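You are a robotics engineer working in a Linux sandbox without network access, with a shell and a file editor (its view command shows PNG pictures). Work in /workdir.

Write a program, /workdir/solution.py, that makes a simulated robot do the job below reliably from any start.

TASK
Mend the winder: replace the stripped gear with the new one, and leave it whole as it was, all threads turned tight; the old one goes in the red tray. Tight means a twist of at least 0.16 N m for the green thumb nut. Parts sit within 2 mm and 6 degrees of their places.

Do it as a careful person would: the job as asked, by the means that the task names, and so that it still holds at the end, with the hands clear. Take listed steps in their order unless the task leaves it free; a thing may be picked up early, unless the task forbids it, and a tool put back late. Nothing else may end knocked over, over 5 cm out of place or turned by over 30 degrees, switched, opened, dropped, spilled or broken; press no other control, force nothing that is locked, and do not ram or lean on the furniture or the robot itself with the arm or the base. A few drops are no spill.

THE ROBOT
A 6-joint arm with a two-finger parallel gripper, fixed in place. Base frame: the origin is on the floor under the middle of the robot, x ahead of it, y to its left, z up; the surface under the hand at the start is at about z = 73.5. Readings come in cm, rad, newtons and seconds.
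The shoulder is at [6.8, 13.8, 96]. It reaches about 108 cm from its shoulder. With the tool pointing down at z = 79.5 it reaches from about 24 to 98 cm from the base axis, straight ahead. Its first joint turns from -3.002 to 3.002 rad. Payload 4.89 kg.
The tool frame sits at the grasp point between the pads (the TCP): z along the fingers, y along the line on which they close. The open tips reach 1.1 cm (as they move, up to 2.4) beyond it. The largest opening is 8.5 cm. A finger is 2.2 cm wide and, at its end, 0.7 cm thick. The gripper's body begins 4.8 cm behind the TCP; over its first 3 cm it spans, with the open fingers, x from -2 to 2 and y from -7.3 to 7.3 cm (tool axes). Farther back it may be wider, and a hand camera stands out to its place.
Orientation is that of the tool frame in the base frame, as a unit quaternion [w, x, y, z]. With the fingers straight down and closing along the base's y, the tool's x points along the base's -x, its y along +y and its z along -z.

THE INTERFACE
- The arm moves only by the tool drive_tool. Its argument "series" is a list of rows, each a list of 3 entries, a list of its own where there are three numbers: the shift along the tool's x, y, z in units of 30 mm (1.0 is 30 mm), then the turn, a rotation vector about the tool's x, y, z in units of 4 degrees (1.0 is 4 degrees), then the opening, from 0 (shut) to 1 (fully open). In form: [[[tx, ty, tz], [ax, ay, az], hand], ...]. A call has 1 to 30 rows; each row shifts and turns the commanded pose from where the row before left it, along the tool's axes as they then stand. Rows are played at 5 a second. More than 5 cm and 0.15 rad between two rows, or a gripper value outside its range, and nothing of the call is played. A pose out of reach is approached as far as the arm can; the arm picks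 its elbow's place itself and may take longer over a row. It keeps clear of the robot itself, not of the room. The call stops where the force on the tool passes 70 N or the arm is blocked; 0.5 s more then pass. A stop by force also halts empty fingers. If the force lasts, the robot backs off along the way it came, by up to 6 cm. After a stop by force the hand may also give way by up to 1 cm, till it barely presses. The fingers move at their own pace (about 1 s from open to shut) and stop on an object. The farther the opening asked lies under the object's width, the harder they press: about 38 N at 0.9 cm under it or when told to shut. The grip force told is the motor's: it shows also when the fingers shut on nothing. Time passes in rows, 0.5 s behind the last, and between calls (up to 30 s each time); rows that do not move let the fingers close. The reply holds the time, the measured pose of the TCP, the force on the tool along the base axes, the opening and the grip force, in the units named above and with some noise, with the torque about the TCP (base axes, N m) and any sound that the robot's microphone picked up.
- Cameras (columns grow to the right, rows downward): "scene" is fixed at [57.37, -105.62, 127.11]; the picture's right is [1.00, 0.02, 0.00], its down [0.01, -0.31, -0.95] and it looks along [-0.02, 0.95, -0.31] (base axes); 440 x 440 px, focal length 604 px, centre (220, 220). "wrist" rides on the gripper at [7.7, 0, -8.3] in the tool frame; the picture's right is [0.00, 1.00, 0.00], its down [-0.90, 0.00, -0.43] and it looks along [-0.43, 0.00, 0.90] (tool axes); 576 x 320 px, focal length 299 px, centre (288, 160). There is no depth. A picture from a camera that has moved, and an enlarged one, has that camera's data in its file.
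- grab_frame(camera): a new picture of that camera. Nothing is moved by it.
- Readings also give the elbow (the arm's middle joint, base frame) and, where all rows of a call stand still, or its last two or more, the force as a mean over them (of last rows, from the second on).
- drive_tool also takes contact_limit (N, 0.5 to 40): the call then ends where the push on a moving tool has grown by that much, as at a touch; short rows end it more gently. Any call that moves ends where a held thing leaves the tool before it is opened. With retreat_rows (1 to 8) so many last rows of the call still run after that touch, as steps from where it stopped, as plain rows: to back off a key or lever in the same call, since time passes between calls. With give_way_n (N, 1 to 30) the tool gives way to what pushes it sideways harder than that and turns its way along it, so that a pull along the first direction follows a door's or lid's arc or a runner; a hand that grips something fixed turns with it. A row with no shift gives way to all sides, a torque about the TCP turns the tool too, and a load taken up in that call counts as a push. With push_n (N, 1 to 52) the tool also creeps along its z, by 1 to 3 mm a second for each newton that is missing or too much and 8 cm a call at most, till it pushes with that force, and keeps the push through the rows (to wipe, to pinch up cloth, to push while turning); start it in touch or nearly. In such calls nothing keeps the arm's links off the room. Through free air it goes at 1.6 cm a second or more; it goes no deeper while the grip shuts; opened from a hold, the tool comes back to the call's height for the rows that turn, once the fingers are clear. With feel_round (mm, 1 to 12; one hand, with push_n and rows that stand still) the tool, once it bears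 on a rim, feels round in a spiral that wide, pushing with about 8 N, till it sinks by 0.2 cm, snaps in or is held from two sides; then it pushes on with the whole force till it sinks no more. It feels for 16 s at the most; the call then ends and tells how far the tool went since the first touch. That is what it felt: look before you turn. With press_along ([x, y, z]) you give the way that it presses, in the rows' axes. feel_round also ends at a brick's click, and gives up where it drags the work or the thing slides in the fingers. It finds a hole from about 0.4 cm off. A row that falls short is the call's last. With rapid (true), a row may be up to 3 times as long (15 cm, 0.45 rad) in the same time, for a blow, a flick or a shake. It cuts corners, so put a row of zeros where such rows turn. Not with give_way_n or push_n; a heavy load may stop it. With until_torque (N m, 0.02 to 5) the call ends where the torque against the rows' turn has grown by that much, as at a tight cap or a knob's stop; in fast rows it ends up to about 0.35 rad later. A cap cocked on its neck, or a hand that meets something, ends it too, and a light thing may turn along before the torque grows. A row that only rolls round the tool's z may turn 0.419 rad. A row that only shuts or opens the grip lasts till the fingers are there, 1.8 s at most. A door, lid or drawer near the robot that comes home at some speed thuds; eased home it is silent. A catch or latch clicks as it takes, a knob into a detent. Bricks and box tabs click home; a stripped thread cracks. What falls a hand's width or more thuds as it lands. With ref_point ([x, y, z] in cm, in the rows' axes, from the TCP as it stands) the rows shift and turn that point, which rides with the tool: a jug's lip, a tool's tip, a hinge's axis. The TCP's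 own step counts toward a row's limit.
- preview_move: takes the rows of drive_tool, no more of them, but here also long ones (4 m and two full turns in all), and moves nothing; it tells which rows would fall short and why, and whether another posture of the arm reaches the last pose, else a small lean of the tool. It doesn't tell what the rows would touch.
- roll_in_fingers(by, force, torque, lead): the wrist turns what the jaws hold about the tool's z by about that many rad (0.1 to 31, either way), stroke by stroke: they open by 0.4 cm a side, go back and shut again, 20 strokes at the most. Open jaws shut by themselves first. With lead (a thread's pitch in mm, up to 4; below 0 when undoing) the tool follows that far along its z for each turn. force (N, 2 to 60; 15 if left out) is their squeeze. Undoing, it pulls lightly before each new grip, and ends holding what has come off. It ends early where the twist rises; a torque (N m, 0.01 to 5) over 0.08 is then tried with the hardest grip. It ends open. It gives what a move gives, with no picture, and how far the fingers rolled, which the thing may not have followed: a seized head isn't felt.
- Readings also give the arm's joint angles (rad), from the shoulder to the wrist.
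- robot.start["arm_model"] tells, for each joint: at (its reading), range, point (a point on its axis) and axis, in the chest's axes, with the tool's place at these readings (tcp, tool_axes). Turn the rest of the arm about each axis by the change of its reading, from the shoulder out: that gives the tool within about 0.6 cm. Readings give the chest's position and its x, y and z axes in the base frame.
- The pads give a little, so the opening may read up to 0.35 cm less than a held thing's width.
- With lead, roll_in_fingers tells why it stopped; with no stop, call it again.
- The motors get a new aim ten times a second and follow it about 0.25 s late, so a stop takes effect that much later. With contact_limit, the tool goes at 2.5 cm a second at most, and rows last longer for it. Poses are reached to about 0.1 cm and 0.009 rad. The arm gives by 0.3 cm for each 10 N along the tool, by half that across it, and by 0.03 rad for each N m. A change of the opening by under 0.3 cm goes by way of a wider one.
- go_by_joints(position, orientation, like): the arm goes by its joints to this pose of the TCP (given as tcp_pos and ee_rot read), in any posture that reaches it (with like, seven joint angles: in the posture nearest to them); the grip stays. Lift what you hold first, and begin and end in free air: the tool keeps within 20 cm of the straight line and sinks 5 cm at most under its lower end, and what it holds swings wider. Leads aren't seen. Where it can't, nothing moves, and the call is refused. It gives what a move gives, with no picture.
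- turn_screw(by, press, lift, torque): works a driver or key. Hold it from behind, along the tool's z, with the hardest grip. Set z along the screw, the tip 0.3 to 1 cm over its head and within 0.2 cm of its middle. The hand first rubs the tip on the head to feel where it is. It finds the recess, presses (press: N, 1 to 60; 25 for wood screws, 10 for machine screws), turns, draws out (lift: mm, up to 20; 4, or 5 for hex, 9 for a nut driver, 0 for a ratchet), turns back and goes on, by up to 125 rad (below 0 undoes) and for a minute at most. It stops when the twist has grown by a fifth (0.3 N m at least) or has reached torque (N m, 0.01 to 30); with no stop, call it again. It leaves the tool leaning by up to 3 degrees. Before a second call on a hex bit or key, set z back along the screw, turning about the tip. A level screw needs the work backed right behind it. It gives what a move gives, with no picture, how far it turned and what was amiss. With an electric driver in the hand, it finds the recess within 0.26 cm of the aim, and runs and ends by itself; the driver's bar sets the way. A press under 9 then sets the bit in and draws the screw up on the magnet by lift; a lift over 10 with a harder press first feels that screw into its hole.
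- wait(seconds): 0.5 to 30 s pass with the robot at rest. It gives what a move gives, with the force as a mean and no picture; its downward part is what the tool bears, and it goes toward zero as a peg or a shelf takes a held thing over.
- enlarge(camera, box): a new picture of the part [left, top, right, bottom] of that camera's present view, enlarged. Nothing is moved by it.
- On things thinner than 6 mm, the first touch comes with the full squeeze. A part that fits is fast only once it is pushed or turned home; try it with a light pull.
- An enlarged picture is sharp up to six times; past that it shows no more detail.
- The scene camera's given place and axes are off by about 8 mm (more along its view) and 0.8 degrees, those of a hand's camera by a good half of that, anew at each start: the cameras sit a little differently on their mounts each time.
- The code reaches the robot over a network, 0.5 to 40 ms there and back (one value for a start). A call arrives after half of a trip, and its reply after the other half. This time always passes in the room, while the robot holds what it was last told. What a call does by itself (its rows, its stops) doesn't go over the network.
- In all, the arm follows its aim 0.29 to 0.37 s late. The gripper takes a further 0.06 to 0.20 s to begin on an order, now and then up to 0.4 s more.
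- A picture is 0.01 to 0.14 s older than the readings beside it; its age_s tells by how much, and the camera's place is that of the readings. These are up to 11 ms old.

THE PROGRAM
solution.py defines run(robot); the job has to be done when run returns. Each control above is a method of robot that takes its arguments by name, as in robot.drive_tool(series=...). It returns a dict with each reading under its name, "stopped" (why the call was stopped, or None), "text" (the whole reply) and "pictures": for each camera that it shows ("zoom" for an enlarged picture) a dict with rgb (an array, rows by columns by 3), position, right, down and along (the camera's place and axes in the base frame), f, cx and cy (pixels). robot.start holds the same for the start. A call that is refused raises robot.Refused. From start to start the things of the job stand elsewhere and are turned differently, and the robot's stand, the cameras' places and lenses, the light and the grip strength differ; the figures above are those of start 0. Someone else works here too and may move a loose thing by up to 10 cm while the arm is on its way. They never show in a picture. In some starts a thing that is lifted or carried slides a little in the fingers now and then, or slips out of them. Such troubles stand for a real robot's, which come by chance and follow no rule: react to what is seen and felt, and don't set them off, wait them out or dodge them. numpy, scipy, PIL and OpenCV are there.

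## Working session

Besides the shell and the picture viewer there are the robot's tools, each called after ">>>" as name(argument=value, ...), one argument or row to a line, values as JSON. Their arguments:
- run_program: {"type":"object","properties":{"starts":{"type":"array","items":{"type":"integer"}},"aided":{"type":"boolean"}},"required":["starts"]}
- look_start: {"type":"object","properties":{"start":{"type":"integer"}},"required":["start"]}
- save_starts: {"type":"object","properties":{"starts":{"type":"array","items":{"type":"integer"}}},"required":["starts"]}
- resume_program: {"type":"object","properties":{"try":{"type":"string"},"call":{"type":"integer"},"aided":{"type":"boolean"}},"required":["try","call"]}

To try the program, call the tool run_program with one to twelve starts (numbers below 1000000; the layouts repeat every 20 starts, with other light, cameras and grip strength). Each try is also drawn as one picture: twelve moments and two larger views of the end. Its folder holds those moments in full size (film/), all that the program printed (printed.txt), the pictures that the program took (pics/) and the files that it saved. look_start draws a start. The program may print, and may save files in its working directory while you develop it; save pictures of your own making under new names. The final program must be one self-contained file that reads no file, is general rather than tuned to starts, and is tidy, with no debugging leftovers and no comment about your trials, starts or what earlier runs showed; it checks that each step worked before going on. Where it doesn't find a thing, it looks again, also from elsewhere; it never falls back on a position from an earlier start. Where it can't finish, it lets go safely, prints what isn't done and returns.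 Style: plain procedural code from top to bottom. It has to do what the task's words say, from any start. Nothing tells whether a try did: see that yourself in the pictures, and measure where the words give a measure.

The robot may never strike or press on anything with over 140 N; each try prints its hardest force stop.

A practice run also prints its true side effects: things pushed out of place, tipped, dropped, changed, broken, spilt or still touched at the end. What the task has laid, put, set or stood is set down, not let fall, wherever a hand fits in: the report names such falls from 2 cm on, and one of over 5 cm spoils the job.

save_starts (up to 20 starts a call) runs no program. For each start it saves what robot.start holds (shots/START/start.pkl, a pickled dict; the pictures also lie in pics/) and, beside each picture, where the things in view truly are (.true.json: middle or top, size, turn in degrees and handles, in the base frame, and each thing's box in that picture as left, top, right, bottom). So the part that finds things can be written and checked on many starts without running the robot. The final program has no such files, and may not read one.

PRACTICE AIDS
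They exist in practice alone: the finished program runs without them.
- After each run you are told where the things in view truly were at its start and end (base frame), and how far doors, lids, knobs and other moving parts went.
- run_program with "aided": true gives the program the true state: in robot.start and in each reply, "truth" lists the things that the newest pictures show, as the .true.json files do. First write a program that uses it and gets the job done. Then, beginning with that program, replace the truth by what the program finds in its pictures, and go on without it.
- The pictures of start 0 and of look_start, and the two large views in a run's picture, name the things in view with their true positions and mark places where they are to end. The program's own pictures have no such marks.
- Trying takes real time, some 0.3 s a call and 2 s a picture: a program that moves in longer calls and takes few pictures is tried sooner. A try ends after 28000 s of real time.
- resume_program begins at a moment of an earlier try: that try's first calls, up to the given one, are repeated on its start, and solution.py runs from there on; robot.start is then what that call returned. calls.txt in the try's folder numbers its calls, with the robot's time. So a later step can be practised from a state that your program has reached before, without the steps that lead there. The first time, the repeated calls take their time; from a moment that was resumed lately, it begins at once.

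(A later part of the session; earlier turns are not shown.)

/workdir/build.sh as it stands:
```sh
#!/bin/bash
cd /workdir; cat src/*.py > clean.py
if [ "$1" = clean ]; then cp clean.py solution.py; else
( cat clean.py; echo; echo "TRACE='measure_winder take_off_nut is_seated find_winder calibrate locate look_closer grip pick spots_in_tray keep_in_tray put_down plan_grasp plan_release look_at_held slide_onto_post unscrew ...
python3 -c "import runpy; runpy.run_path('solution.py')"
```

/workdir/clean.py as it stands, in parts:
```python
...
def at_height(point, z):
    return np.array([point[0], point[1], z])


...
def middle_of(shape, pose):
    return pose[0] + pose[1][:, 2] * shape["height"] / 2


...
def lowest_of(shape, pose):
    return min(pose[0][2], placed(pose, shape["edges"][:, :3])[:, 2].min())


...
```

```bash
cd /workdir && cat src/50_look.py src/60_winder.py src/65_find.py
```

```text
# ---------------------------------------------------------------- looking

def take_picture(point=None, radius=None):
    """A picture from the hand camera: all of its view, or enlarged around a point."""
    if point is None:
        shot = now.robot.grab_frame(camera="wrist")["pictures"]["wrist"]
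    else:
        view = dict(tool=tool(), f=CAMERA_FOCUS, centre=CAMERA_CENTRE)
        half = np.clip(radius * pixels_per_cm(view, point), 27, 160) * np.array([1.8, 1.0])
        middle = np.clip(project(view, point), half, 2 * CAMERA_CENTRE - half)
        box = [int(round(v)) for v in np.r_[middle - half, middle + half]]
        shot = now.robot.enlarge(camera="wrist", box=box)["pictures"]["zoom"]
    axes = Rotation.from_matrix(np.c_[shot["right"], shot["down"], shot["along"]] @ CAMERA_AXES.T).as_matrix()
    picture = dict(rgb=shot["rgb"], f=shot["f"], centre=np.array([shot["cx"], shot["cy"]]),
                   tool=(tool()[0], axes), opening=now.reply["opening"],
                   smooth=cv2.GaussianBlur(shot["rgb"].astype(np.float32), (0, 0), 0.9))
    picture["field"] = edge_field(picture)
    return picture


def look_from(point, yaw, height, back, lean=0.0):
    """Puts the camera height cm over the table and back cm short of the point, or as near as it gets."""
    axes = tool_down(yaw) @ turn([0, -lean, 0])
    place = at_height(point, now.table + height) - back * heading(yaw) - axes @ CAMERA_PLACE
    for _ in range(20):
        if in_reach((place, axes)):
            break
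        distance = np.linalg.norm(place[:2])
        place[:2] *= 1 + (2.5 if distance < 55 else -2.5) / distance
    travel((place, axes))


def coloured(rgb, colour):
    """Which pixels have this colour, once the light's tint is taken out."""
    r, g, b = np.moveaxis((rgb + 4.0) * now.balance, -1, 0)
    if colour == "green":
        return (g > 1.25 * r) & (g > 1.3 * b)
    if colour == "purple":
        return (r > 1.3 * g) & (b > 1.15 * g)
    if colour == "red":
        return (r > 1.7 * g) & (r > 1.7 * b) & (b < 1.25 * g)
    if colour == "olive":
        return (r > 1.45 * b) & (g > 1.3 * b) & (r > 0.98 * g) & (r < 1.45 * g)
    if colour == "cream":
        return (r > 0.98 * b) & (r < 1.1 * g) & (g < 1.3 * b) & (g > 0.85 * np.median(g))
    return (b > 1.1 * r) & (g < 0.68 * np.median(g))


def changed(picture, earlier):
    """Which pixels differ from an earlier picture that was taken from the same place."""
    pixels = np.dstack(np.indices(picture["rgb"].shape[:2])[::-1]) + 0.5
    before = sample(earlier["smooth"], project(earlier, point_at(picture, pixels, now.table)))
    ratio = np.log((picture["smooth"] + 12) / (before + 12))
    mask = abs(ratio - np.median(ratio, axis=(0, 1))).max(2) > 0.2
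    return cv2.morphologyEx(mask.astype(np.uint8), cv2.MORPH_OPEN, np.ones((3, 3))) > 0


def spots_of(picture, mask, shape, z):
    """Points at height z under those patches of the mask that are about as large as the shape."""
    mask = cv2.morphologyEx(mask.astype(np.uint8), cv2.MORPH_CLOSE, np.ones((3, 3)))
    count, _, stats, centres = cv2.connectedComponentsWithStats(mask)
    spots = []
    for k in range(1, count):
        spot = point_at(picture, centres[k] + 0.5, z)
        if 0.2 < stats[k, cv2.CC_STAT_AREA] / pixels_per_cm(picture, spot) ** 2 / shape["area"] < 3.0:
            spots.append(spot)
    return spots


def shows_colour(picture, shape, pose):
    """Whether a fair part of the shape's edges lie at its own colour."""
    edges = visible_edges(picture, shape, pose)
    if len(edges) < 25:
        return False
    mask = cv2.dilate(coloured(picture["smooth"], shape["colour"]).astype(np.uint8), np.ones((7, 7)))
    return sample(mask, drawn(picture, edges, pose)[0][None]).mean() > 0.4


# ---------------------------------------------------------------- the winder and the table

def fit_plate(picture, poses, grain):
    """The base plate's pose and its agreement; its rows of holes also fit a hole or two along."""
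    freedom = (0.5, 0.5, 0.5, 0.01, 0.01, 0.05)
    place, axes = best_fit([picture], PLATE, poses, 2.0, grain, freedom)[0]
    return best_fit([picture], PLATE, [(place + k * axes[:, 0], axes) for k in range(-2, 3)], 0.1, 0.1, freedom)


def find_winder():
    """The rough pose of the base plate, with its origin on the table under the post."""
    height = now.table + SURVEY_HEIGHT - 7
    set_opening(FULL_OPENING)
    go_to_height(max(tool()[0][2], height))
    for distance, bearing in ((54, 0), (54, -0.6), (54, 0.6), (42, 0), (72, 0), (54, -1.2), (54, 1.2)):
        move((at_height(distance * heading(bearing), height), tool_down(bearing)))
        picture = take_picture()
        spots = spots_of(picture, coloured(picture["smooth"], NUT["colour"]), NUT, now.table + POST_TIP)
        for spot in sorted(spots, key=lambda spot: np.linalg.norm(spot[:2]))[:5]:
            foot = at_height(spot, now.table)
            pose, score = fit_plate(take_picture(foot, 14), spun(PLATE, (foot, np.eye(3)), grain=0.35), 0.2)
            if score > 0.45:
                return pose[0], turn_z(yaw_of(pose[1]))
    raise Trouble("the winder was not found")


def solve_mount(views, plate):
    """The camera's mount and the plate's pose that suit all views; and each view's error in pixels."""
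    def misfits(x):
        return [misfit(picture, pairs, nudged(plate, np.r_[x[6:9], 0, 0, x[9]]), x[:6]) for picture, pairs in views]

    x = least_squares(lambda x: np.concatenate(misfits(x) + [x[:3] / 0.75, x[3:6] / 0.015]),
                      np.zeros(10), loss="soft_l1", f_scale=0.67, x_scale="jac").x
    return x[:6], nudged(plate, np.r_[x[6:9], 0, 0, x[9]]), [np.median(abs(errors)) for errors in misfits(x)]


def calibrate(plate):
    """Fits the camera's mount and the plate's pose to views of the plate from all round."""
    middle = plate[0] + 3.6 * plate[1][:, 0]
    views = []
    for yaw, lean, side in ((0, 0, 11), (0, 0, -11), (-1.3, 0, 0), (-2.5, 0, 0), (-1.2, -0.3, 0), (0, 0.25, 0),
                            (0.8, 0, 0), (-0.4, 0, 9), (0.3, 0, -9), (-1.9, 0, 0), (-0.6, 0.2, 0), (0.4, -0.2, 0)):
        aim = middle + side * heading(now.front + yaw + np.pi / 2)
        look_from(aim, now.front + yaw, 25, 25 * np.tan(0.3 + lean), lean)
        picture = take_picture(middle, 11)
        pose, score = fit_plate(picture, spun(PLATE, plate, 0.03, 0.2), 0.1)
        if score > 0.45:
            views.append((picture, edge_pairs(picture, PLATE, pose, 0.08)))
        if len(views) >= 7:
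            mount, pose, errors = solve_mount(views, plate)
            if max(errors) < 1.2:
                now.mount = mount
                return pose
            del views[int(np.argmax(errors))]
    raise Trouble("the winder's base plate could not be measured")


def by_winder(along, across):
    """A point on the table, from the post: to the robot's right, and away from the robot."""
    return now.post + along * heading(now.front - np.pi / 2) + across * heading(now.front)


def behind_post(points):
    return (points - now.post) @ heading(now.front)


def seat_of(part):
    return now.post + part["seat"] * UP, turn_z(now.key)


def survey():
    """Takes a new picture of the winder and the table round it."""
    set_opening(FULL_OPENING)
    look_from(now.post, now.front, SURVEY_HEIGHT, 21)
    now.overview = take_picture()


def learn_table_colour():
    """Balances the colours so that the table round the base plate has its usual tint."""
    around = np.array([by_winder(3 + 14 * np.cos(a), 8 * np.sin(a)) for a in np.linspace(0, 2 * np.pi, 60)])
    colour = np.median(sample(now.overview["smooth"], project(now.overview, around)[None])[0], axis=0) + 4
    now.balance = TABLE_TINT * colour[1] / colour


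def free_spots(part):
    """Bare places on the table for this part, between the winder and the robot; the handiest first."""
    picture, grain = now.overview, 0.5
    along, across = np.meshgrid(np.arange(-32, 32, grain), np.arange(-26, 8, grain))
    points = by_winder(along[..., None], across[..., None])
    logs = np.log((sample(picture["smooth"], project(picture, points)) + 4) * now.balance / TABLE_TINT)
    steps = cv2.morphologyEx(logs.mean(2), cv2.MORPH_GRADIENT, np.ones((3, 3)))
    bare = in_sight(picture, points) & (np.ptp(logs, axis=2) < 0.16) & (steps < 0.14)
    bare &= logs.mean(2) > np.median(logs.mean(2)[bare]) - 0.45
    room = cv2.distanceTransform(np.pad(bare, 1).astype(np.uint8), cv2.DIST_L2, 5)[1:-1, 1:-1] * grain
    if part is CRANK:
        grid = np.dstack(np.indices(room.shape)[::-1]) + 0.5
        room = np.minimum.reduce([sample(room, grid + [end / grain, 0]) for end in (-4.5, 0, 4.5)])
    else:
        room = room - max(part["radius"] - 2.0, 0)
    distance = np.hypot(along, across)
    cost = distance + 4 * np.maximum(6.0 - room, 0)
    cost[(room < 3.0) | (distance < 11.5) | (across > -1) | (np.linalg.norm(points[..., :2], axis=2) < 38)] = np.inf
    spots = []
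    while np.isfinite(cost).any() and len(spots) < 4:
        spots.append(points[np.unravel_index(cost.argmin(), cost.shape)])
        cost[np.linalg.norm(points - spots[-1], axis=2) < 7] = np.inf
    return spots


# ---------------------------------------------------------------- finding the loose things

LEVEL = (0.3, 0.3, 1e-4, 1e-5, 1e-5, 0.1)
ANY_WAY = (0.4, 0.4, 0.4, 0.15, 0.15, 0.15)
IN_FINGERS = (0.15, 0.15, 0.15, 0.02, 0.02, 0.1)
ON_POST = (0.02, 0.02, 0.3, 0.01, 0.01, 0.1)


def on_post(pose):
    return apart(pose[0], now.post) < 0.4 and tilt_of(pose[1]) < 0.12


def stands(pose):
    """Whether the pose is upright on the table, in the tray or on the post."""
    return on_post(pose) or tilt_of(pose[1]) < 0.07 and -0.3 < pose[0][2] - now.table < 0.55


def at_rest(shape, pose):
    """The measured pose, set upright, on the post and on the table where it is all but there."""
    place = at_height(now.post, pose[0][2]) if on_post(pose) else pose[0]
    axes = turn_z(yaw_of(pose[1])) if stands(pose) else pose[1]
    gap = lowest_of(shape, (place, axes)) - now.table
    return (place - gap * UP if gap < 0.2 else place), axes


def fit_upright(pictures, shape, middle):
    """The best fit of the shape standing about this middle."""
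    grain = 0.12 if shape["radius"] < 4 else 0.2
    poses = spun(shape, about(shape, middle, np.eye(3)), grain=1.2 * grain)
    freedom, rise = (LEVEL, 0.0) if shape is TRAY else (ANY_WAY, 1.2)
    return best_fit(pictures, shape, poses, 1.2 + 0.25 * shape["radius"], grain, freedom, rise)


def fit_tumbled(pictures, shape, middle):
    """The best fit of the shape lying any way up about this middle."""
    grain = 0.08 + 0.05 * shape["radius"]
    thinned = dict(shape, edges=shape["edges"][::len(shape["edges"]) // 300 + 1])
    shifts = shifts_within(1.4 + 0.25 * shape["radius"], grain, 1.2)
    likely = search(pictures[-1:], thinned, any_way_up(shape, middle), shifts, grain)[:400]
    tried, fits = [], []
    for pose in search(pictures, thinned, [about(shape, middle, axes) for _, axes in likely], shifts, grain):
        side = pose[1][:, 0] if shape is CRANK else 0.0
        if all(np.linalg.norm(pose[1][:, 2] + side - other) > 0.3 for other in tried):
            tried.append(pose[1][:, 2] + side)
            pose = refine(pictures, shape, pose, np.array(ANY_WAY), (2 * grain, 1.5 * grain, grain))
            poses = spun(shape, pose, 1.3 / shape["radius"])
            fits.append(best_fit(pictures, shape, poses, 0.15, 0.1, ANY_WAY, rise=0.15, keep=2))
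        if len(fits) == 10:
            break
    pose = best_of(fits)[0]
    rocked = [about(shape, middle_of(shape, pose), pose[1] @ turn(angle * axis))
              for axis in np.eye(3) for angle in np.arange(-0.3, 0.31, 0.05)]
    return best_of(fits + [best_fit(pictures, shape, rocked, 0.3, 0.1, ANY_WAY, rise=0.3)])


def look_closer(shape, picture, spot):
    """The pose of the thing that the picture shows at the spot, from three more views; None if it is not there."""
    pixel = project(picture, spot)
    lifts = (0.0,) if shape is TRAY else (0.8, 3.2, 5.6, 8.0, 10.0)
    middles = [point_at(picture, pixel, now.table + shape["height"] / 2 + lift) for lift in lifts]
    middles[1:] = [middle for middle in middles[1:] if apart(middle, now.post) < 16 - (middle[2] - now.table)]
    aim = np.mean(middles, axis=0)
    yaw = bearing_of(aim) + wrap(tool_yaw(picture["tool"][1]) - bearing_of(aim)) / 2
    views = []
    for side, back in ((11, 18), (-11, 18), (0, 6)):
        look_from(aim + side * heading(yaw + np.pi / 2), yaw, SURVEY_HEIGHT - 7, back)
        views.append(take_picture(aim, shape["radius"] + 1.8 + 0.6 * len(middles)))
    pose, score = best_of(fit_upright(views, shape, middle) for middle in middles)
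    if shape is not TRAY and not (score > SURE and stands(pose)):
        pose, score = best_of([(pose, score)] + [fit_tumbled(views, shape, middle) for middle in middles])
    unmistakable = score > SURE and shape is not OLD_GEAR and shape is not NEW_GEAR
    if unmistakable or score > LIKELY and any(shows_colour(view, shape, pose) for view in views):
        return at_rest(shape, pose)
    return None


def sightings(shape):
    """Gives pictures and spots in them at which the thing may be, the likeliest first, moving the camera as needed."""
    last, earlier = now.places.get(shape["name"]), now.overview
    near = now.post if last is None else last[0]
    for point, yaw in ((None, 0), (near, -1.2), (by_winder(20, -6), -0.5), (by_winder(-15, -6), 0.3),
                       (by_winder(5, -22), 0), (by_winder(30, 5), -1.2), (by_winder(0, 14), -1.6)):
        if point is None:
            survey()
            picture = now.overview
        else:
            look_from(point, now.front + yaw, SURVEY_HEIGHT - 4, 16)
            picture = take_picture()
        masks, spots = [coloured(picture["smooth"], shape["colour"])], []
        if point is None:
            change = changed(picture, earlier)
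            masks = [masks[0] & change, masks[0], change]
            if last is not None and (on_post(last) or lowest_of(shape, last) < now.table + 1):
                spots = [point_at(picture, project(picture, middle_of(shape, last)), now.table + shape["height"] / 2)]
        for mask in masks:
            new = [spot for spot in spots_of(picture, mask, shape, now.table + shape["height"] / 2)
                   if all(apart(spot, other) > 1.5 for other in spots) and in_sight(picture, spot[None])[0]]
            spots += sorted(new, key=lambda spot: apart(spot, near))[:3]
        yield from ((picture, spot) for spot in spots)


def locate(shape):
    """Finds the thing and notes its place."""
    for picture, spot in sightings(shape):
        pose = look_closer(shape, picture, spot)
        if pose is not None:
            now.places[shape["name"]] = pose
            return
    raise Trouble(f"the {shape['name']} was not found")


def look_again(shape, reach):
    """Measures the thing's place anew from where the hand is; tells whether it is still there."""
    pose = now.places[shape["name"]]
    picture = take_picture(middle_of(shape, pose), 0.6 * shape["radius"] + reach + 1.5)
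    poses = [nudged(pose, np.r_[np.zeros(5), a]) for a in (-0.06, -0.03, 0, 0.03, 0.06)]
    pose, score = best_fit([picture], shape, poses, reach, 0.12 * reach, LEVEL)
    if score > 0.38:
        now.places[shape["name"]] = pose
    return score > 0.38


def fit_on_post(part):
    """The part's pose about its seat, as seen from near by; None if it is not there."""
    seat = seat_of(part)
    set_opening(FULL_OPENING)
    look_from(now.post, now.front, 25, 10)
    picture = take_picture(middle_of(part, seat), 0.7 * part["radius"] + 1.5)
    pose, score = best_fit([picture], part, spun(part, seat), 0.0, 0.08, ON_POST, rise=1.0)
    return pose if score > 0.4 else None


def is_seated(part):
    """Whether the part is seen on the post, at its own height and turned as it was."""
    pose = fit_on_post(part)
    return (pose is not None and abs(pose[0][2] - seat_of(part)[0][2]) < 0.2
            and (part is NUT or abs(wrap(yaw_of(pose[1]) - now.key, part["period"])) < 0.07))
```

```bash
cd /workdir && cat src/70_plan.py src/80_parts.py src/90_run.py
```

```text
# ---------------------------------------------------------------- choosing where the hand goes

def is_clear(pose, opening, part):
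    """Whether the hand, at this pose, keeps off the table, the winder, the other things and what stands behind."""
    points = placed(pose, hand_points(opening))
    heights = points[:, 2] - now.table
    if heights.min() < 0.05 or (behind_post(points) - 0.3 * heights).max() > max(behind_post(pose[0]), 1) + 9:
        return False
    others = [(now.places[shape["name"]], shape["solids"]) for shape in LOOSE
              if shape is not part and shape["name"] in now.places]
    return not any(inside(placed(inverse(at), points), solids, 0.25).any()
                   for at, solids in others + [(now.plate, BARE_WINDER)])


def awkwardness(axes):
    """Grows as the tool turns its camera from the robot's side, or leans toward the robot."""
    return 0.03 * abs(wrap(tool_yaw(axes) - now.facing)) + 0.1 * max(0.0, -axes[:, 2] @ heading(now.facing))


def first_in_reach(ways):
    """The first of these ways whose tool pose the arm can reach; None if there is none."""
    failed = []
    for way in ways:
        wrist = way.pose[0] - 25 * way.pose[1][:, 2]
        if all(np.linalg.norm(wrist - other) > 4 for other in failed):
            if in_reach(way.pose):
                return way
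            failed.append(wrist)
    return None


def plan_grasp(part):
    """A way to grip the part as it lies: the usual one, or else the one that lets the hand right it best."""
    at = now.places[part["name"]]
    ways = []
    for rank, (x, z, width, depth, sides) in enumerate(part["grips"]):
        for side, pitch in product(np.arange(sides) * 2 * np.pi / sides, np.arange(-12, 12) * np.pi / 12):
            axes = at[1] @ tool_down(side) @ turn([0, pitch, 0])
            if lean_of(axes) > MOST_LEAN:
                continue
            cost = pitch ** 2 + lean_of(axes) ** 2 + 2 * axes[2, 1] ** 2 + awkwardness(axes) + 0.2 * bool(pitch or rank)
            for aside, share in product((0, 0.6, -0.6), (1, 0.6, 0.1)):
                place = placed(at, np.array([x, 0, z])) + axes @ [aside, 0, share * depth - tip_reach(width)]
                ways.append(SimpleNamespace(pose=(place, axes), width=width, opening=min(width + 2, FULL_OPENING),
                                            cost=cost + 0.1 * rank + 0.2 * abs(aside) + 0.25 * (1 - share) ** 2))

    def fits(way):
        return all(is_clear(way.pose, opening, part)
                   and not inside(placed(compose(inverse(at), way.pose), hand_points(opening)), part["solids"]).any()
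                   for opening in (way.width + 0.3, way.opening))

    return first_in_reach(filter(fits, sorted(ways, key=lambda way: way.cost)))


def plan_release(part, spot):
    """A way to stand the held part on the spot, as upright as the hand allows."""
    ways = []
    for yaw in yaw_of(now.plate[1]) + np.arange(0, 2 * np.pi, np.pi if part is CRANK else np.pi / 12):
        along = (turn_z(yaw) @ now.grip[1].T)[:, 2]
        hinge, slant = heading(bearing_of(along) + np.pi / 2), np.arccos(np.clip(-along[2], -1, 1))
        for lean in np.arange(min(slant, MOST_LEAN), -0.01, -0.06):
            axes = turn(hinge * (slant - lean)) @ turn_z(yaw)
            place = spot - at_height(middle_of(part, (0, axes)), lowest_of(part, (0, axes)))
            for gap in (0, 0.4, 0.8):
                pose = tool_for((place + gap * UP, axes))
                ways.append(SimpleNamespace(pose=pose, cost=10 * (slant - lean) + 2 * gap + awkwardness(pose[1])))
    return first_in_reach(way for way in sorted(ways, key=lambda way: way.cost)
                          if all(is_clear(way.pose, min(now.width + more, FULL_OPENING), part) for more in (0, 1.6)))


# ---------------------------------------------------------------- handling the parts

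def holding():
    return now.held is not None and abs(now.reply["opening"] - now.width) < 0.4 and now.reply["finger_force"] > 8


def held_pose():
    return compose(tool(), now.grip)


def tool_for(pose):
    """The tool's pose that brings the held part to this pose."""
    return compose(pose, inverse(now.grip))


def over_seat(part):
    return held_pose()[0][2] - seat_of(part)[0][2]


def track():
    """Notes where the held part is now; tells whether it is still held."""
    if now.held is not None:
        now.places[now.held["name"]] = held_pose()
    return holding()


def let_go():
    """Opens the fingers a little and rises clear."""
    set_opening(max(now.reply["opening"], now.width) + 1.6)
    now.held = None
    go_to_height(max(tool()[0][2] + 2, now.table + CARRY_HEIGHT + 3.2), 1.5, contact_limit=20)


def grip(part):
    """Comes down on the part, looks once more, and shuts the fingers on it; tells whether they hold it."""
    way = plan_grasp(part)
    if way is None:
        raise Trouble(f"the fingers cannot get at the {part['name']}")
    at = now.places[part["name"]]
    on_part = compose(inverse(at), way.pose)
    forward = way.pose[1][:, 2]
    short = tip_reach(way.width) + 1.2 - ((placed(at, part["edges"][:, :3]) - way.pose[0]) @ forward).min()
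    now.width = way.width
    set_opening(way.opening)
    if not travel((way.pose[0] - short * forward, way.pose[1])):
        return False
    if not (on_post(at) or look_again(part, 0.5)):
        return False
    at = now.places[part["name"]]
    place, axes = compose(at, on_part)
    settle((place - short * forward, axes), 0.12)
    if move((place - 0.15 * forward, axes), 0.4, contact_limit=6):
        settle((place, axes))
    elif (place - tool()[0]) @ forward < 0.7:
        move((tool()[0] - 0.12 * forward, axes), 0.1)
    else:
        return False
    set_opening(way.width - 1.2)
    now.held, now.grip = part, compose(inverse(tool()), at)
    now.grip[0][1] = inverse(on_part)[0][1]
    return holding()


def lift():
    """Raises the held part until it is clear of the winder; tells whether it came along."""
    rise = now.table + CARRY_HEIGHT - lowest_of(now.held, held_pose())
    return go_to_height(tool()[0][2] + max(rise, 0), 0.5, contact_limit=20) and holding()


def look_at_held(part):
    """Measures how the part sits in the fingers; tells whether it is there and well held."""
    if not holding():
        return False
    picture = take_picture(middle_of(part, held_pose()), 0.6 * part["radius"] + 2.0)
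    poses = spun(part, compose(picture["tool"], now.grip), 0.8 if part is not CRANK else 0.5, 0.08)
    fit, score = best_fit([picture], part, poses, 0.42, 0.06, IN_FINGERS)
    if score < 0.45:
        pads = placed(picture["tool"], np.array([0, 0, 1.5]))
        slides = [(turn(picture["tool"][1][:, 1] * swing), 0) for swing in np.arange(-0.32, 0.33, 0.08)]
        slides += [(np.eye(3), drop) for drop in np.arange(-0.6, 2.5, 0.3)]
        poses = [(pads + R @ (place - pads) - drop * UP, R @ axes) for R, drop in slides for place, axes in poses[::2]]
        fit, score = best_of([(fit, score), best_fit([picture], part, poses, 0.6, 0.1, IN_FINGERS, rise=0.2)])
    if score < 0.35:
        return False
    now.grip = compose(inverse(picture["tool"]), fit)
    return True


def hangs_true(part):
    """Whether the held part is upright in its usual grip."""
    _, z, width, depth, _ = part["grips"][0]
    place, axes = now.grip
    return (now.width == width and lean_of(axes) < 0.12 and place[2] < tip_reach(width) + z - depth + 0.35
            and np.linalg.norm(place[:2]) < (0.25 if part is NUT else 0.5))


def put_down(part, spots):
    """Lowers the held part on the first spot that will do and lets go; tells whether it stands upright there.

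    A touch too high means that something is in the way, unless the next spot is touched at the same height.
    """
    touch = np.inf
    for spot in spots:
        way = plan_release(part, spot) if holding() else None
        if way is None:
            continue
        place, axes = way.pose
        if travel((place + 1.2 * UP, axes), 2.0) and holding():
            move((place - 1.2 * UP, axes), 0.08, contact_limit=4)
        before, touch = touch, tool()[0][2]
        if track() and (touch < place[2] + 0.8 or abs(touch - before) < 0.2):
            pose = held_pose()
            now.places[part["name"]] = at_height(pose[0], spot[2]), pose[1]
            let_go()
            return tilt_of(pose[1]) < 0.12 and look_again(part, 1.0)
    if holding():
        raise Trouble(f"there is no room to set the {part['name']} down")
    let_go()
    return False


def roll_nut(direction, **options):
    """Turns the nut with the fingers for as long as one call lasts."""
    now.reply = now.robot.roll_in_fingers(by=31 * direction, lead=PITCH_MM * direction, **options)


def unscrew_nut():
    """Turns the gripped nut off its thread; tells whether it is in the fingers then."""
    for _ in range(6):
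        roll_nut(-1, force=30)
        if holding() or now.reply["opening"] < 1:
            break
    return holding()


def pick(part):
    """Grips the part where it was last seen and lifts it; tells whether that worked."""
    on_thread = part is NUT and on_post(now.places[part["name"]])
    if grip(part) and (not on_thread or unscrew_nut()) and lift():
        if hangs_true(part):
            look_at_held(part)
        return True
    let_go()
    return False


def bring_over_post(part, yaw):
    """Holds the part upright just over the post's tip; tells whether it is still well held."""
    move(tool_for((now.post + CARRY_HEIGHT * UP, turn_z(yaw))), 2.0)
    for _ in range(4):
        before = now.grip
        if not (track() and look_at_held(part) and hangs_true(part)):
            return False
        moved = np.linalg.norm(before[0] - now.grip[0]) + 2 * np.linalg.norm(turn_between(before[1], now.grip[1]))
        settle(tool_for((now.post + (POST_TIP + 0.8) * UP, turn_z(yaw))), 0.04)
        if moved < 0.12:
            break
    return True


def twist_held(angle, rise=0.0):
    place, axes = held_pose()
    move(tool_for((place + rise * UP, turn_z(angle) @ axes)), 0.1)


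def slide_onto_post(part):
    """Lowers the held part down the post, feeling past what catches; tells whether it got to its seat."""
    yaw = now.key if part is CRANK else yaw_of(tool_down(now.facing) @ now.grip[1])
    if not bring_over_post(part, yaw + wrap(now.key - yaw, part["period"])):
        return False
    for twist in (0, 0, 0.05, -0.1, 0.15, -0.2):
        if twist:
            twist_held(twist, 0.15)
        go_to_height(tool()[0][2] - over_seat(part) - 0.3, 0.2, contact_limit=5)
        if holding() and over_seat(part) > 0.3:
            drive([row()] * 10, push_n=8, feel_round=3)
        if holding() and over_seat(part) > 0.3 and look_at_held(part):
            twist_held(wrap(now.key - yaw_of(held_pose()[1]), part["period"]), 0.15)
        if not holding() or over_seat(part) < 0.3:
            break
    if not (holding() and over_seat(part) < 0.3):
        return False
    if look_at_held(part) and abs(error := wrap(now.key - yaw_of(held_pose()[1]), part["period"])) > 0.025:
        twist_held(error)
    return holding()


def screw_on_nut():
    """Sets the held nut on the post's tip and turns it home; tells whether it got tight."""
    if not bring_over_post(NUT, yaw_of(tool_down(now.facing) @ now.grip[1])):
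        return False
    go_to_height(tool()[0][2] - 1.4, 0.08, contact_limit=4)
    drive([row()] * 6, push_n=4)
    for _ in range(2):
        if holding() and held_pose()[0][2] > now.table + POST_TIP - 0.25:
            drive([row()] * 10, push_n=6, feel_round=3)
    if not (track() and held_pose()[0][2] < now.table + POST_TIP - 0.25):
        return False
    now.held = None
    for _ in range(6):
        roll_nut(1, force=20, torque=NUT_TORQUE)
        if now.reply["stopped"]:
            break
    return "rose to the torque" in (now.reply["stopped"] or "")


# ---------------------------------------------------------------- the job

def measure_winder():
    """Finds the winder, calibrates the camera on it, and notes how its crank stands."""
    plate = find_winder()
    bearing = bearing_of(plate[0])
    now.front = bearing + wrap(yaw_of(plate[1]) + np.pi / 2 - bearing, np.pi)
    now.facing = (now.front + bearing) / 2
    now.plate = calibrate(plate)
    now.post, now.table, now.key = now.plate[0], now.plate[0][2], yaw_of(now.plate[1])
    survey()
    learn_table_colour()
    crank = fit_on_post(CRANK)
    if crank is not None:
        now.key = yaw_of(crank[1])
    now.places = {part["name"]: seat_of(part) for part in (OLD_GEAR, DRUM, CRANK, NUT)}


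def take_off(part):
    """Takes the part off the post and stands it on the table."""
    survey()
    for _ in range(TRIES):
        if pick(part) and put_down(part, free_spots(part)):
            return
        locate(part)
    raise Trouble(f"the {part['name']} could not be set aside")


def spots_in_tray(part):
    """Carries the part over the tray; gives the middle of the tray's floor if it is still there."""
    if not hangs_true(part):
        return []
    place = at_height(now.places[TRAY["name"]][0], now.table + CARRY_HEIGHT)
    travel((place + hang_of(tool()[1]) * UP, tool_down(now.facing)), 2.0)
    if not (track() and look_again(TRAY, 1.5)):
        return []
    return [at_height(now.places[TRAY["name"]][0], now.table + TRAY["floor"])]


def in_tray(part):
    middle = middle_of(part, now.places[part["name"]])
    return (abs(placed(inverse(now.places[TRAY["name"]]), middle)) < [4.5, 3.5, 2.6]).all()


def put_in_tray(part):
    """Lays the part in the tray; one that slips into it is set down anew, if the fingers can get at it."""
    for _ in range(TRIES):
        locate(TRAY)
        if in_tray(part) and plan_grasp(part) is None:
            return
        if pick(part) and put_down(part, spots_in_tray(part) + free_spots(part)) and in_tray(part):
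            return
        locate(part)
    raise Trouble(f"the {part['name']} could not be laid in the tray")


def put_on(part):
    """Fetches the part and seats it on the post."""
    for _ in range(TRIES):
        locate(part)
        if not pick(part):
            continue
        if hangs_true(part) and (screw_on_nut() if part is NUT else slide_onto_post(part)):
            now.places[part["name"]] = seat_of(part)
            let_go()
            if is_seated(part):
                return
        elif holding() and lift():
            put_down(part, free_spots(part))
        else:
            let_go()
    raise Trouble(f"the {part['name']} did not go on")


def keep_in_tray(part):
    """Makes sure that the part still lies in the tray."""
    locate(TRAY)
    locate(part)
    if not in_tray(part):
        put_in_tray(part)


def give_up():
    """Lowers what is held until it rests, lets go and rises clear."""
    if holding():
        go_to_height(now.table, 0.3, contact_limit=4)
    let_go()


def run(robot):
    now.__dict__.update(robot=robot, reply=robot.start, hand=1.0, held=None, width=0.0, mount=np.zeros(6),
                        balance=np.ones(3), table=TABLE_ABOUT, places={})
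    steps = [("find the winder", measure_winder, ())]
    steps += [(f"take off the {part['name']}", take_off, (part,)) for part in (NUT, CRANK, DRUM)]
    steps += [("lay the stripped gear in the red tray", put_in_tray, (OLD_GEAR,))]
    steps += [(f"put on the {part['name']}", put_on, (part,)) for part in (NEW_GEAR, DRUM, CRANK)]
    steps += [("screw the thumb nut tight", put_on, (NUT,)), ("check the red tray", keep_in_tray, (OLD_GEAR,))]
    for k, (_, step, arguments) in enumerate(steps):
        try:
            step(*arguments)
        except (Trouble, robot.Refused) as reason:
            print(f"Stopped: {reason}. Not done: {'; '.join(words for words, _, _ in steps[k:])}.")
            give_up()
            return
    print("The winder is mended and the stripped gear lies in the red tray.")
```

```bash
cd /workdir && python3 - <<'E'
p='src/70_plan.py'
s=open(p).read()
s=s.replace("""            place = spot - at_height(middle_of(part, (0, axes)), lowest_of(part, (0, axes)))
""","""            at_origin = np.zeros(3), axes
            place = spot - at_height(middle_of(part, at_origin), lowest_of(part, at_origin))
""")
open(p,'w').write(s)
E
./build.sh; cat t_plan.py; time python3 t_plan.py; cat x/drop.py; cat debug.py; cat lg.sh
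```

```text
exec(open('/workdir/ov.py').read().split("if __name__")[0])
import time
now.table=73.5;now.post=np.array([60,0,73.5]);now.key=-np.pi/4;now.plate=(now.post,turn_z(now.key));now.front=np.pi/4;now.facing=np.pi/8;now.held=None
in_reach=lambda p:True
def rep(part):
    t=time.time();w=plan_grasp(part)
    if w is None: print(part['name'],'NONE');return
    at=now.places[part['name']];g=compose(inverse(w.pose),at)
    now.grip=g;now.width=w.width
    r=plan_release(part,by_winder(0,-13))
    print(part['name'],'tilt %.0f'%np.degrees(tilt_of(at[1])),'w',w.width,'cost %.2f'%w.cost,'lean %.0f yaw %.0f slant %.0f'%tuple(np.degrees([lean_of(w.pose[1]),tool_yaw(w.pose[1]),lean_of(g[1])])),g[0],hangs_true(part),
      '| release', None if r is None else 'lean %.0f yaw %.0f tilt %.0f'%tuple(np.degrees([lean_of(r.pose[1]),tool_yaw(r.pose[1]),tilt_of(compose(r.pose,g)[1])])),'%.1fs'%(time.time()-t))
now.places={p['name']:seat_of(p) for p in (OLD_GEAR,DRUM,CRANK,NUT)}
for p in (NUT,CRANK,DRUM,OLD_GEAR): rep(p); del now.places[p['name']]
def lying(part,rx,ry,u=5,v=-10,yaw=0.3):
    R=turn_z(yaw)@turn([np.radians(rx),np.radians(ry),0]);p=by_winder(u,v);p=p-UP*(lowest_of(part,(0,R)));now.places={part['name']:(p,R)};rep(part)
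for part,cases in ((NUT,[(0,0),(90,0),(180,0)]),(DRUM,[(0,0),(15,0),(90,0),(157,0),(180,0)]),(NEW_GEAR,[(0,0),(10,0),(35,0),(145,0)]),(CRANK,[(0,0),(0,10),(15,0),(90,0),(103,0),(0,164),(0,196)])):
    for c in cases:
        for yaw in (0.3,2.0): lying(part,*c,yaw=yaw)
for part in (NUT,DRUM,NEW_GEAR,CRANK):
    now.places={part['name']:(by_winder(7,-4.9-part['radius']*0-(part['radius'] if part is not CRANK else 1.6)),turn_z(now.key))};rep(part)
thumb nut tilt 0 w 2.6 cost 0.00 lean 0 yaw 30 slant 0 [0.    0.    2.701] True | release lean 0 yaw 30 tilt 0 0.1s
crank tilt 0 w 3.0 cost 0.04 lean 0 yaw -45 slant 0 [0.    0.    2.541] True | release lean 0 yaw -45 tilt 0 0.1s
drum tilt 0 w 4.2 cost 0.00 lean 0 yaw 30 slant 0 [0.    0.    2.487] True | release lean 0 yaw 30 tilt 0 0.1s
stripped gear tilt 0 w 2.46 cost 0.00 lean 0 yaw 30 slant 0 [0.   0.   3.41] True | release lean 0 yaw 30 tilt 0 0.2s

import glob as _glob
def _state(robot, folder, call):
    f = [g for g in sorted(_glob.glob('/workdir/runs/%s/state*.pkl' % folder)) if int(g[-7:-4]) <= call][-1]
    d = _pk.load(open(f, 'rb'))
    SH = {s['name']: s for s in list(globals().values()) if isinstance(s, dict) and 'edges' in s and 'name' in s}
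    if d.get('held'): d['held'] = SH[d['held']['name']]
    if 'stack' in d: d['stack'] = [SH[p['name']] if isinstance(p, dict) else p for p in d['stack']]
    if 'overview' in d:
        p = d['overview']; p['smooth'] = cv2.GaussianBlur(p['rgb'].astype('f4'), (0, 0), 0.9); p['field'] = edge_field(p)
    now.__dict__.update(d, robot=robot, reply=robot.start); _D.calls = call
def show(tag):
    r=now.reply; print(tag, r['clock'], r['tcp_pos'], 'yaw %.1f' % np.degrees(tool_yaw(tool()[1])), 'F', r.get('mean force', r['wrist_force']), r['wrist_torque'], r['opening'], r['stopped'])
def truth(name):
    return [(t['centre'], t['yaw'], t['tilt']) for t in now.reply.get('truth', []) if t['name'] == name and 'centre' in t]
# deliberate drops over the winder
_rng = None; _todo = {}
def _drop(part):
    u, v = _rng.uniform(-4, 11), _rng.uniform(-5.5, 2)
    if abs(u) < 2.5 and abs(v) < 2.5 and _rng.random() < 0.6: v = -3.5
    place, axes = tool()
    p = by_winder(u, v)
    move((at_height(p, place[2] + 0.5), turn(np.r_[_rng.normal(0, 0.08, 2), 0]) @ axes), 2.0)
    _log('*** DROP', part['name'], 'at u %.1f v %.1f' % (u, v)); track()
    h = now.hand; set_opening(now.width + 1.0); now.hand = h; drive([row()]); drive([row()] * 6)
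_pick = pick
def pick(part):
    global _rng
    if _rng is None:
        _rng = np.random.default_rng(int(abs(now.mount).sum() * 1e6))
        for name, visits in (('thumb nut', 2), ('crank', 2), ('drum', 2), ('stripped gear', 1), ('new gear', 1)):
            _todo[name] = int(_rng.integers(visits)) if name in ('crank', 'drum') or _rng.random() < 0.3 else -1
    ok = _pick(part)
    if ok and hangs_true(part) and (now.step == 'on' or apart(held_pose()[0], now.post) < 1):
        if _todo[part['name']] == (1 if now.step == 'on' and part is not NEW_GEAR else 0):
            _todo[part['name']] = -1; _drop(part)
    return ok
def _step(name, tag):
    f = globals()[name]
    def g(*a): now.step = tag; return f(*a)
    globals()[name] = g
_step('take_off', 'off'); _step('put_in_tray', 'off'); _step('put_on', 'on')


# ================= development logging
import pickle as _pk, time as _time
from PIL import Image as _Im
np.set_printoptions(precision=2, suppress=True, linewidth=200)
_D = SimpleNamespace(n=0, depth=0, truth={}, seen={})
def _fmt(v):
    if isinstance(v, dict): return v.get('name', 'pic')
    if isinstance(v, tuple) and len(v) == 2 and isinstance(v[1], np.ndarray) and v[1].shape == (3, 3):
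        return '<%s y%.1f t%.1f>' % (np.round(v[0], 2), np.degrees(yaw_of(v[1])), np.degrees(tilt_of(v[1])))
    if isinstance(v, (tuple, list)): return '(' + ' '.join(_fmt(x) for x in v[:4]) + ')'
    if isinstance(v, SimpleNamespace): return 'way %s lean %.0f cost %.2f w %s' % (_fmt(v.pose), np.degrees(lean_of(v.pose[1])), v.cost, getattr(v, 'width', ''))
    if isinstance(v, float): return '%.2f' % v
    return str(v)
_LOG = open('log.txt', 'w', buffering=1)
def _log(*a): print('  ' * _D.depth + ' '.join(str(x) for x in a), file=_LOG)
def _trace(name):
    f = globals()[name]
    def g(*a, **k):
        _log('>', name, _fmt(a), 't=%s call=%d' % (now.reply['clock'], _D.calls)); _D.depth += 1
        if _D.depth <= 2: _pk.dump({q: _strip(v) if q == 'overview' else v for q, v in now.__dict__.items() if q != 'robot' and q != 'reply'}, open('state%03d.pkl' % _D.calls, 'wb'))
        try: r = f(*a, **k)
        finally: _D.depth -= 1
        _log('<', name, _fmt(r)); return r
    globals()[name] = g
_TN = {'thumb nut': 'green thumb nut', 'crank': 'hand crank', 'drum': 'string drum'}
_D.quiet = 0
def _strip(p): return {q: v for q, v in p.items() if q not in ('smooth', 'field')}
def _true(shape):
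    tr = _D.truth.get(_TN.get(shape['name'], shape['name']))
    return tr, 'TRUE %s foot %s y%s t%s' % (tr['centre'], tr['foot_top_z'][0], tr['yaw'], tr['tilt']) if tr else ''
def _logged(name):
    f = globals()[name]
    def g(pictures, shape, *a, **k):
        t = _time.time(); _D.quiet += 1
        try: r = f(pictures, shape, *a, **k)
        finally: _D.quiet -= 1
        if _D.quiet: return r
        _D.n += 1; tr, words = _true(shape)
        _log('fit%03d' % _D.n, name[4:] if name != 'best_fit' else '', shape['name'], _fmt(r[0]), 'score %.2f' % r[1], '%.1fs' % (_time.time() - t), words)
        _pk.dump(dict(pictures=[_strip(p) for p in pictures], fn=name, name=shape['name'], a=a if name != 'best_fit' or len(a[0]) < 200 else None, k=k, result=r, mount=now.mount, balance=now.balance,
                      truth=tr, table=now.table, post=getattr(now, 'post', None)), open('fit%03d.pkl' % _D.n, 'wb'))
        return r
    globals()[name] = g
for _n in ('best_fit', 'fit_upright', 'fit_tumbled'): _logged(_n)
def _watch(r):
    w, x, y, z = r['ee_rot']; T = np.array(r['tcp_pos']), Rotation.from_quat([x, y, z, w]).as_matrix()
    for t in r.get('truth', []):
        if 'centre' not in t or 'yaw' not in t or t['name'] == 'wheelset': continue
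        c = np.array(t['centre'], float); near = now.held is not None and _TN.get(now.held['name'], now.held['name']) == t['name'] and np.linalg.norm(c - T[0]) < 5 and r['finger_force'] > 8
        v = (near, T[1].T @ (c - T[0]) if near else c, wrap(np.radians(t['yaw']) - (tool_yaw(T[1]) if near else 0)), t.get('tilt', 0), c)
        o = _D.seen.get(t['name'])
        if o is not None and (o[0] and not near and np.linalg.norm(o[4] - c) > 0.5 or o[0] == near and (np.linalg.norm(o[1] - v[1]) > 0.2 or abs(wrap(o[2] - v[2])) > 0.05 or abs(o[3] - v[3]) > 1.5)):
            _log('!!#%d' % _D.calls, t['name'], 'in hand' if near else 'MOVED', o[1], '->', v[1], 'yaw %.0f->%.0f' % (np.degrees(o[2]), np.degrees(v[2])), 'tilt', o[3], v[3])
        _D.seen[t['name']] = v
class _Spy:
    def __init__(s, r): s.r = r; s.start = r.start; s.Refused = r.Refused
    def __getattr__(s, name):
        def call(**k):
            r = getattr(s.r, name)(**k); _D.calls += 1
            if name in ('grab_frame', 'enlarge'): _D.truth = {t['name']: t for t in r.get('truth', []) if 'centre' in t}
            if 'tcp_pos' in r: _watch(r)
            if 'tcp_pos' in r:
                extra = [l for l in r['text'].split('\n') if l.split(':')[0] not in ('clock', 'tcp_pos', 'ee_rot', 'wrist_force', 'wrist_torque', 'opening', 'finger_force', 'joint angles', 'elbow', 'chest position', 'chest axes', "joints allow a turn about the tool's z of", 'mean force')]
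                opts = {q: v for q, v in k.items() if q != 'series'}
                if extra or opts or np.linalg.norm(r['wrist_force']) > 4:
                    _log('#%d' % _D.calls, name, opts, r['tcp_pos'], 'F', r.get('mean force', r['wrist_force']), 'T', r['wrist_torque'], 'open', r['opening'], r['finger_force'], [e[:110] for e in extra])
            return r
        return call
for _n in TRACE:
    if _n in globals(): _trace(_n)
_run = run
def run(robot):
    _D.calls = 0; t = _time.time()
    try: _run(_Spy(robot))
    finally:
        print('mount', now.mount[:3], np.degrees(now.mount[3:]), 'post', getattr(now, 'post', None), 'real s', round(_time.time() - t))
#!/bin/bash
# condensed log
grep -vE "^\s*(< (grip True|look_at_held True|bring_over_post True|pick True|put_down True|is_seated True|slide_onto_post True|tray_is_there True|unscrew_nut True|look_closer|locate|take_off|put_on|put_in_tray|calibrate|find_winder|measure|keep|screw_on_nut True)|> (grip|plan_|look_at_held|is_seated|bring_over_post|look_closer|calibrate|find_winder|tray_is))" $1/log.txt | grep -v "fit0..  winder" | grep -vE "#[0-9]+ drive_tool \{'contact_limit': (6|10|20)\}.*\[\]$" | sed -E "s/drive_tool //; s/'stopped in row ([0-9]+): the force on the tool changed[^']*'/TOUCH\1/; s/contact_limit/cl/; s/the tool went since the first touch/went/; s/: it sank and bears again[^']*/ SANK/; s/ T \[[^]]*\]//; s/  +/ /g; s/roll_in_fingers \{[^}]*\}/roll/" | cut -c1-170Traceback (most recent call last):
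  File "/workdir/t_plan.py", line 19, in <module>
    for yaw in (0.3,2.0): lying(part,*c,yaw=yaw)
                          ~~~~~^^^^^^^^^^^^^^^^^
  File "/workdir/t_plan.py", line 16, in lying
    R=turn_z(yaw)@turn([np.radians(rx),np.radians(ry),0]);p=by_winder(u,v);p=p-UP*(lowest_of(part,(0,R)));now.places={part['name']:(p,R)};rep(part)
                                                                                   ~~~~~~~~~^^^^^^^^^^^^
  File "<string>", line 276, in lowest_of
TypeError: 'int' object is not subscriptable

real	0m1.788s
user	0m1.845s
sys	0m0.108s
```

```bash
cd /workdir && sed -i 's/lowest_of(part,(0,R))/lowest_of(part,(np.zeros(3),R))/' t_plan.py && time python3 t_plan.py; grep -n "(0, " src/[3-9]*.py | head -30
```

```text
thumb nut tilt 0 w 2.6 cost 0.00 lean 0 yaw 30 slant 0 [0.    0.    2.701] True | release lean 0 yaw 30 tilt 0 0.2s
crank tilt 0 w 3.0 cost 0.04 lean 0 yaw -45 slant 0 [0.    0.    2.541] True | release lean 0 yaw -45 tilt 0 0.1s
drum tilt 0 w 4.2 cost 0.00 lean 0 yaw 30 slant 0 [0.    0.    2.487] True | release lean 0 yaw 30 tilt 0 0.1s
stripped gear tilt 0 w 2.46 cost 0.00 lean 0 yaw 30 slant 0 [0.   0.   3.41] True | release lean 0 yaw 30 tilt 0 0.2s
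thumb nut tilt 0 w 2.6 cost 0.00 lean 0 yaw 17 slant 0 [0.    0.    2.701] True | release lean 0 yaw 30 tilt 0 0.1s
thumb nut tilt 0 w 2.6 cost 0.00 lean 0 yaw 25 slant 0 [0.    0.    2.701] True | release lean 0 yaw 30 tilt 0 0.1s
thumb nut tilt 90 w 2.6 cost 1.52 lean 45 yaw 107 slant 45 [-0.636  0.     2.677] False | release lean 45 yaw 120 tilt 0 0.3s
thumb nut tilt 90 w 2.6 cost 1.55 lean 45 yaw 25 slant 45 [0.636 0.    2.677] False | release lean 45 yaw 15 tilt 0 0.2s
thumb nut tilt 180 w 2.6 cost 6.69 lean 45 yaw 17 slant 135 [-0.036  0.     1.704] False | release lean 52 yaw -75 tilt 83 0.8s
thumb nut tilt 180 w 2.6 cost 6.69 lean 45 yaw 25 slant 135 [-0.036  0.     1.704] False | release lean 52 yaw -75 tilt 83 0.9s
drum tilt 0 w 4.2 cost 0.00 lean 0 yaw 17 slant 0 [0.    0.    2.487] True | release lean 0 yaw 30 tilt 0 0.1s
drum tilt 0 w 4.2 cost 0.00 lean 0 yaw 25 slant 0 [0.    0.    2.487] True | release lean 0 yaw 30 tilt 0 0.1s
drum tilt 15 w 4.2 cost 0.11 lean 15 yaw 107 slant 0 [-0.    -0.     2.487] True | release lean 0 yaw 30 tilt 0 0.1s
drum tilt 15 w 4.2 cost 0.10 lean 15 yaw 25 slant 0 [0.    0.    2.487] True | release lean 0 yaw 30 tilt 0 0.1s
drum tilt 90 w 4.2 cost 1.48 lean 45 yaw 107 slant 45 [-1.273  0.     1.96 ] False | release lean 45 yaw 120 tilt 0 0.2s
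drum tilt 90 w 4.2 cost 1.51 lean 45 yaw 25 slant 45 [1.273 0.    1.96 ] False | release lean 45 yaw 15 tilt 0 0.2s
drum tilt 157 w 4.2 cost 5.05 lean 37 yaw 107 slant 120 [-1.559 -0.    -0.213] False | release lean 52 yaw 120 tilt 68 0.2s
drum tilt 157 w 4.2 cost 5.06 lean 37 yaw 25 slant 120 [ 1.559  0.    -0.213] False | release lean 52 yaw 15 tilt 68 0.2s
drum tilt 180 w 4.2 cost 6.37 lean 45 yaw 17 slant 135 [-1.273  0.    -0.586] False | release lean 52 yaw -75 tilt 83 0.2s
drum tilt 180 w 4.2 cost 6.37 lean 45 yaw 25 slant 135 [-1.273  0.    -0.586] False | release lean 52 yaw -75 tilt 83 0.2s
new gear tilt 0 w 2.46 cost 0.00 lean 0 yaw 17 slant 0 [0.   0.   3.41] True | release lean 0 yaw 30 tilt 0 0.2s
new gear tilt 0 w 2.46 cost 0.00 lean 0 yaw 25 slant 0 [0.   0.   3.41] True | release lean 0 yaw 30 tilt 0 0.2s
new gear tilt 10 w 2.46 cost 0.07 lean 10 yaw 92 slant 0 [0.   0.   3.41] True | release lean 0 yaw 30 tilt 0 0.2s
new gear tilt 10 w 2.46 cost 0.05 lean 10 yaw 25 slant 0 [-0.    0.    3.41] True | release lean 0 yaw 30 tilt 0 0.2s
new gear tilt 35 w 2.46 cost 0.42 lean 35 yaw 107 slant 0 [ 0.   -0.    3.41] True | release lean 0 yaw 30 tilt 0 0.2s
new gear tilt 35 w 2.46 cost 0.43 lean 35 yaw 25 slant 0 [-0.    0.    3.41] True | release lean 0 yaw 30 tilt 0 0.2s
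new gear tilt 145 w 6.4 cost 4.19 lean 40 yaw 107 slant 105 [-0.386  0.     1.469] False | release lean 52 yaw 120 tilt 53 0.3s
new gear tilt 145 w 6.4 cost 4.21 lean 40 yaw 25 slant 105 [ 0.386 -0.     1.469] False | release lean 52 yaw 15 tilt 53 0.3s
crank tilt 0 w 3.0 cost 0.00 lean 0 yaw 17 slant 0 [0.    0.    2.541] True | release lean 0 yaw -45 tilt 0 0.1s
crank tilt 0 w 3.0 cost 0.05 lean 0 yaw -65 slant 0 [0.    0.    2.541] True | release lean 0 yaw -45 tilt 0 0.1s
crank tilt 10 w 3.0 cost 0.05 lean 10 yaw 17 slant 0 [0.    0.    2.541] True | release lean 0 yaw -45 tilt 0 0.1s
crank tilt 10 w 3.0 cost 0.08 lean 10 yaw -65 slant 0 [0.    0.    2.541] True | release lean 0 yaw -45 tilt 0 0.1s
crank tilt 15 w 3.0 cost 0.41 lean 15 yaw 17 slant 0 [0.    0.    2.748] True | release lean 0 yaw -45 tilt 0 0.1s
crank tilt 15 w 1.35 cost 0.47 lean 0 yaw 25 slant 15 [0.595 5.2   4.17 ] False | release lean 15 yaw 45 tilt 0 0.2s
crank tilt 90 w 1.35 cost 1.68 lean 45 yaw 107 slant 45 [-1.626 -5.2    3.575] False | release lean 45 yaw 45 tilt 0 0.1s
crank tilt 90 w 1.35 cost 1.71 lean 45 yaw 25 slant 45 [1.626 5.2   3.575] False | release lean 45 yaw 45 tilt 0 0.1s
crank tilt 103 w 1.35 cost 2.31 lean 43 yaw 107 slant 60 [-1.992 -5.2    3.549] False | release lean 52 yaw -135 tilt 8 0.1s
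crank tilt 103 w 1.35 cost 2.33 lean 43 yaw 25 slant 60 [1.992 5.2   3.549] False | release lean 52 yaw 45 tilt 8 0.1s
crank tilt 164 w 3.0 cost 5.25 lean 44 yaw 17 slant 120 [0.346 0.    1.941] False | release lean 52 yaw -45 tilt 68 0.1s
crank tilt 164 w 2.8 cost 5.44 lean 44 yaw -65 slant 120 [ 2.149  0.    -1.325] False | release lean 52 yaw 135 tilt 68 0.2s
crank tilt 164 w 3.0 cost 5.18 lean 44 yaw 17 slant 120 [-0.346  0.     1.941] False | release lean 52 yaw 135 tilt 68 0.1s
crank tilt 164 w 3.0 cost 5.22 lean 44 yaw -65 slant 120 [0.346 0.    1.941] False | release lean 52 yaw -45 tilt 68 0.1s
thumb nut tilt 0 w 2.6 cost 0.01 lean 0 yaw 45 slant 0 [0.    0.    2.701] True | release lean 0 yaw 30 tilt 0 0.1s
drum tilt 0 w 4.2 cost 0.00 lean 0 yaw 30 slant 0 [0.    0.    2.487] True | release lean 0 yaw 30 tilt 0 0.1s
new gear tilt 0 w 2.46 cost 0.00 lean 0 yaw 30 slant 0 [0.   0.   3.41] True | release lean 0 yaw 30 tilt 0 0.3s
crank tilt 0 w 1.35 cost 0.40 lean 0 yaw 15 slant 0 [-2.6   -4.503  4.249] False | release lean 0 yaw 15 tilt 0 0.3s
src/30_match.py:113:    field = cv2.GaussianBlur(picture["field"], (0, 0), max(0.8 * step, 0.5))
src/30_match.py:115:    return np.pad(field, ((border, border + 1), (border, border + 1), (0, 0))), step, border, moves + border
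src/30_match.py:147:        return np.zeros((0, 3)), np.zeros((0, 2)), np.zeros((0, 2))
src/30_match.py:201:    for tilt in np.arange(0, np.pi + 0.01, step):
src/30_match.py:202:        for side in np.linspace(0, 2 * np.pi, int(2 * np.pi * np.sin(tilt) / step) + 1, endpoint=False):
src/40_arm.py:8:def row(shift=(0, 0, 0), rotation=(0, 0, 0)):
src/40_arm.py:14:    for first in range(0, len(rows), 30):
src/50_look.py:16:                   smooth=cv2.GaussianBlur(shot["rgb"].astype(np.float32), (0, 0), 0.9))
src/50_look.py:54:    mask = abs(ratio - np.median(ratio, axis=(0, 1))).max(2) > 0.2
src/60_winder.py:41:    for yaw, lean, side in ((0, 0, 11), (0, 0, -11), (-1.3, 0, 0), (-2.5, 0, 0), (-1.2, -0.3, 0), (0, 0.25, 0),
src/60_winder.py:80:    around = np.array([by_winder(3 + 14 * np.cos(a), 8 * np.sin(a)) for a in np.linspace(0, 2 * np.pi, 60)])
src/65_find.py:65:    for side, back in ((11, 18), (-11, 18), (0, 6)):
src/65_find.py:82:                       (by_winder(5, -22), 0), (by_winder(30, 5), -1.2), (by_winder(0, 14), -1.6)):
src/70_plan.py:42:            for aside, share in product((0, 0.6, -0.6), (1, 0.6, 0.1)):
src/70_plan.py:58:    for yaw in yaw_of(now.plate[1]) + np.arange(0, 2 * np.pi, np.pi if part is CRANK else np.pi / 12):
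src/70_plan.py:65:            for gap in (0, 0.4, 0.8):
src/70_plan.py:69:                          if all(is_clear(way.pose, min(now.width + more, FULL_OPENING), part) for more in (0, 1.6)))
src/80_parts.py:171:    for twist in (0, 0, 0.05, -0.1, 0.15, -0.2):
real	0m10.900s
user	0m10.747s
sys	0m0.131s
```

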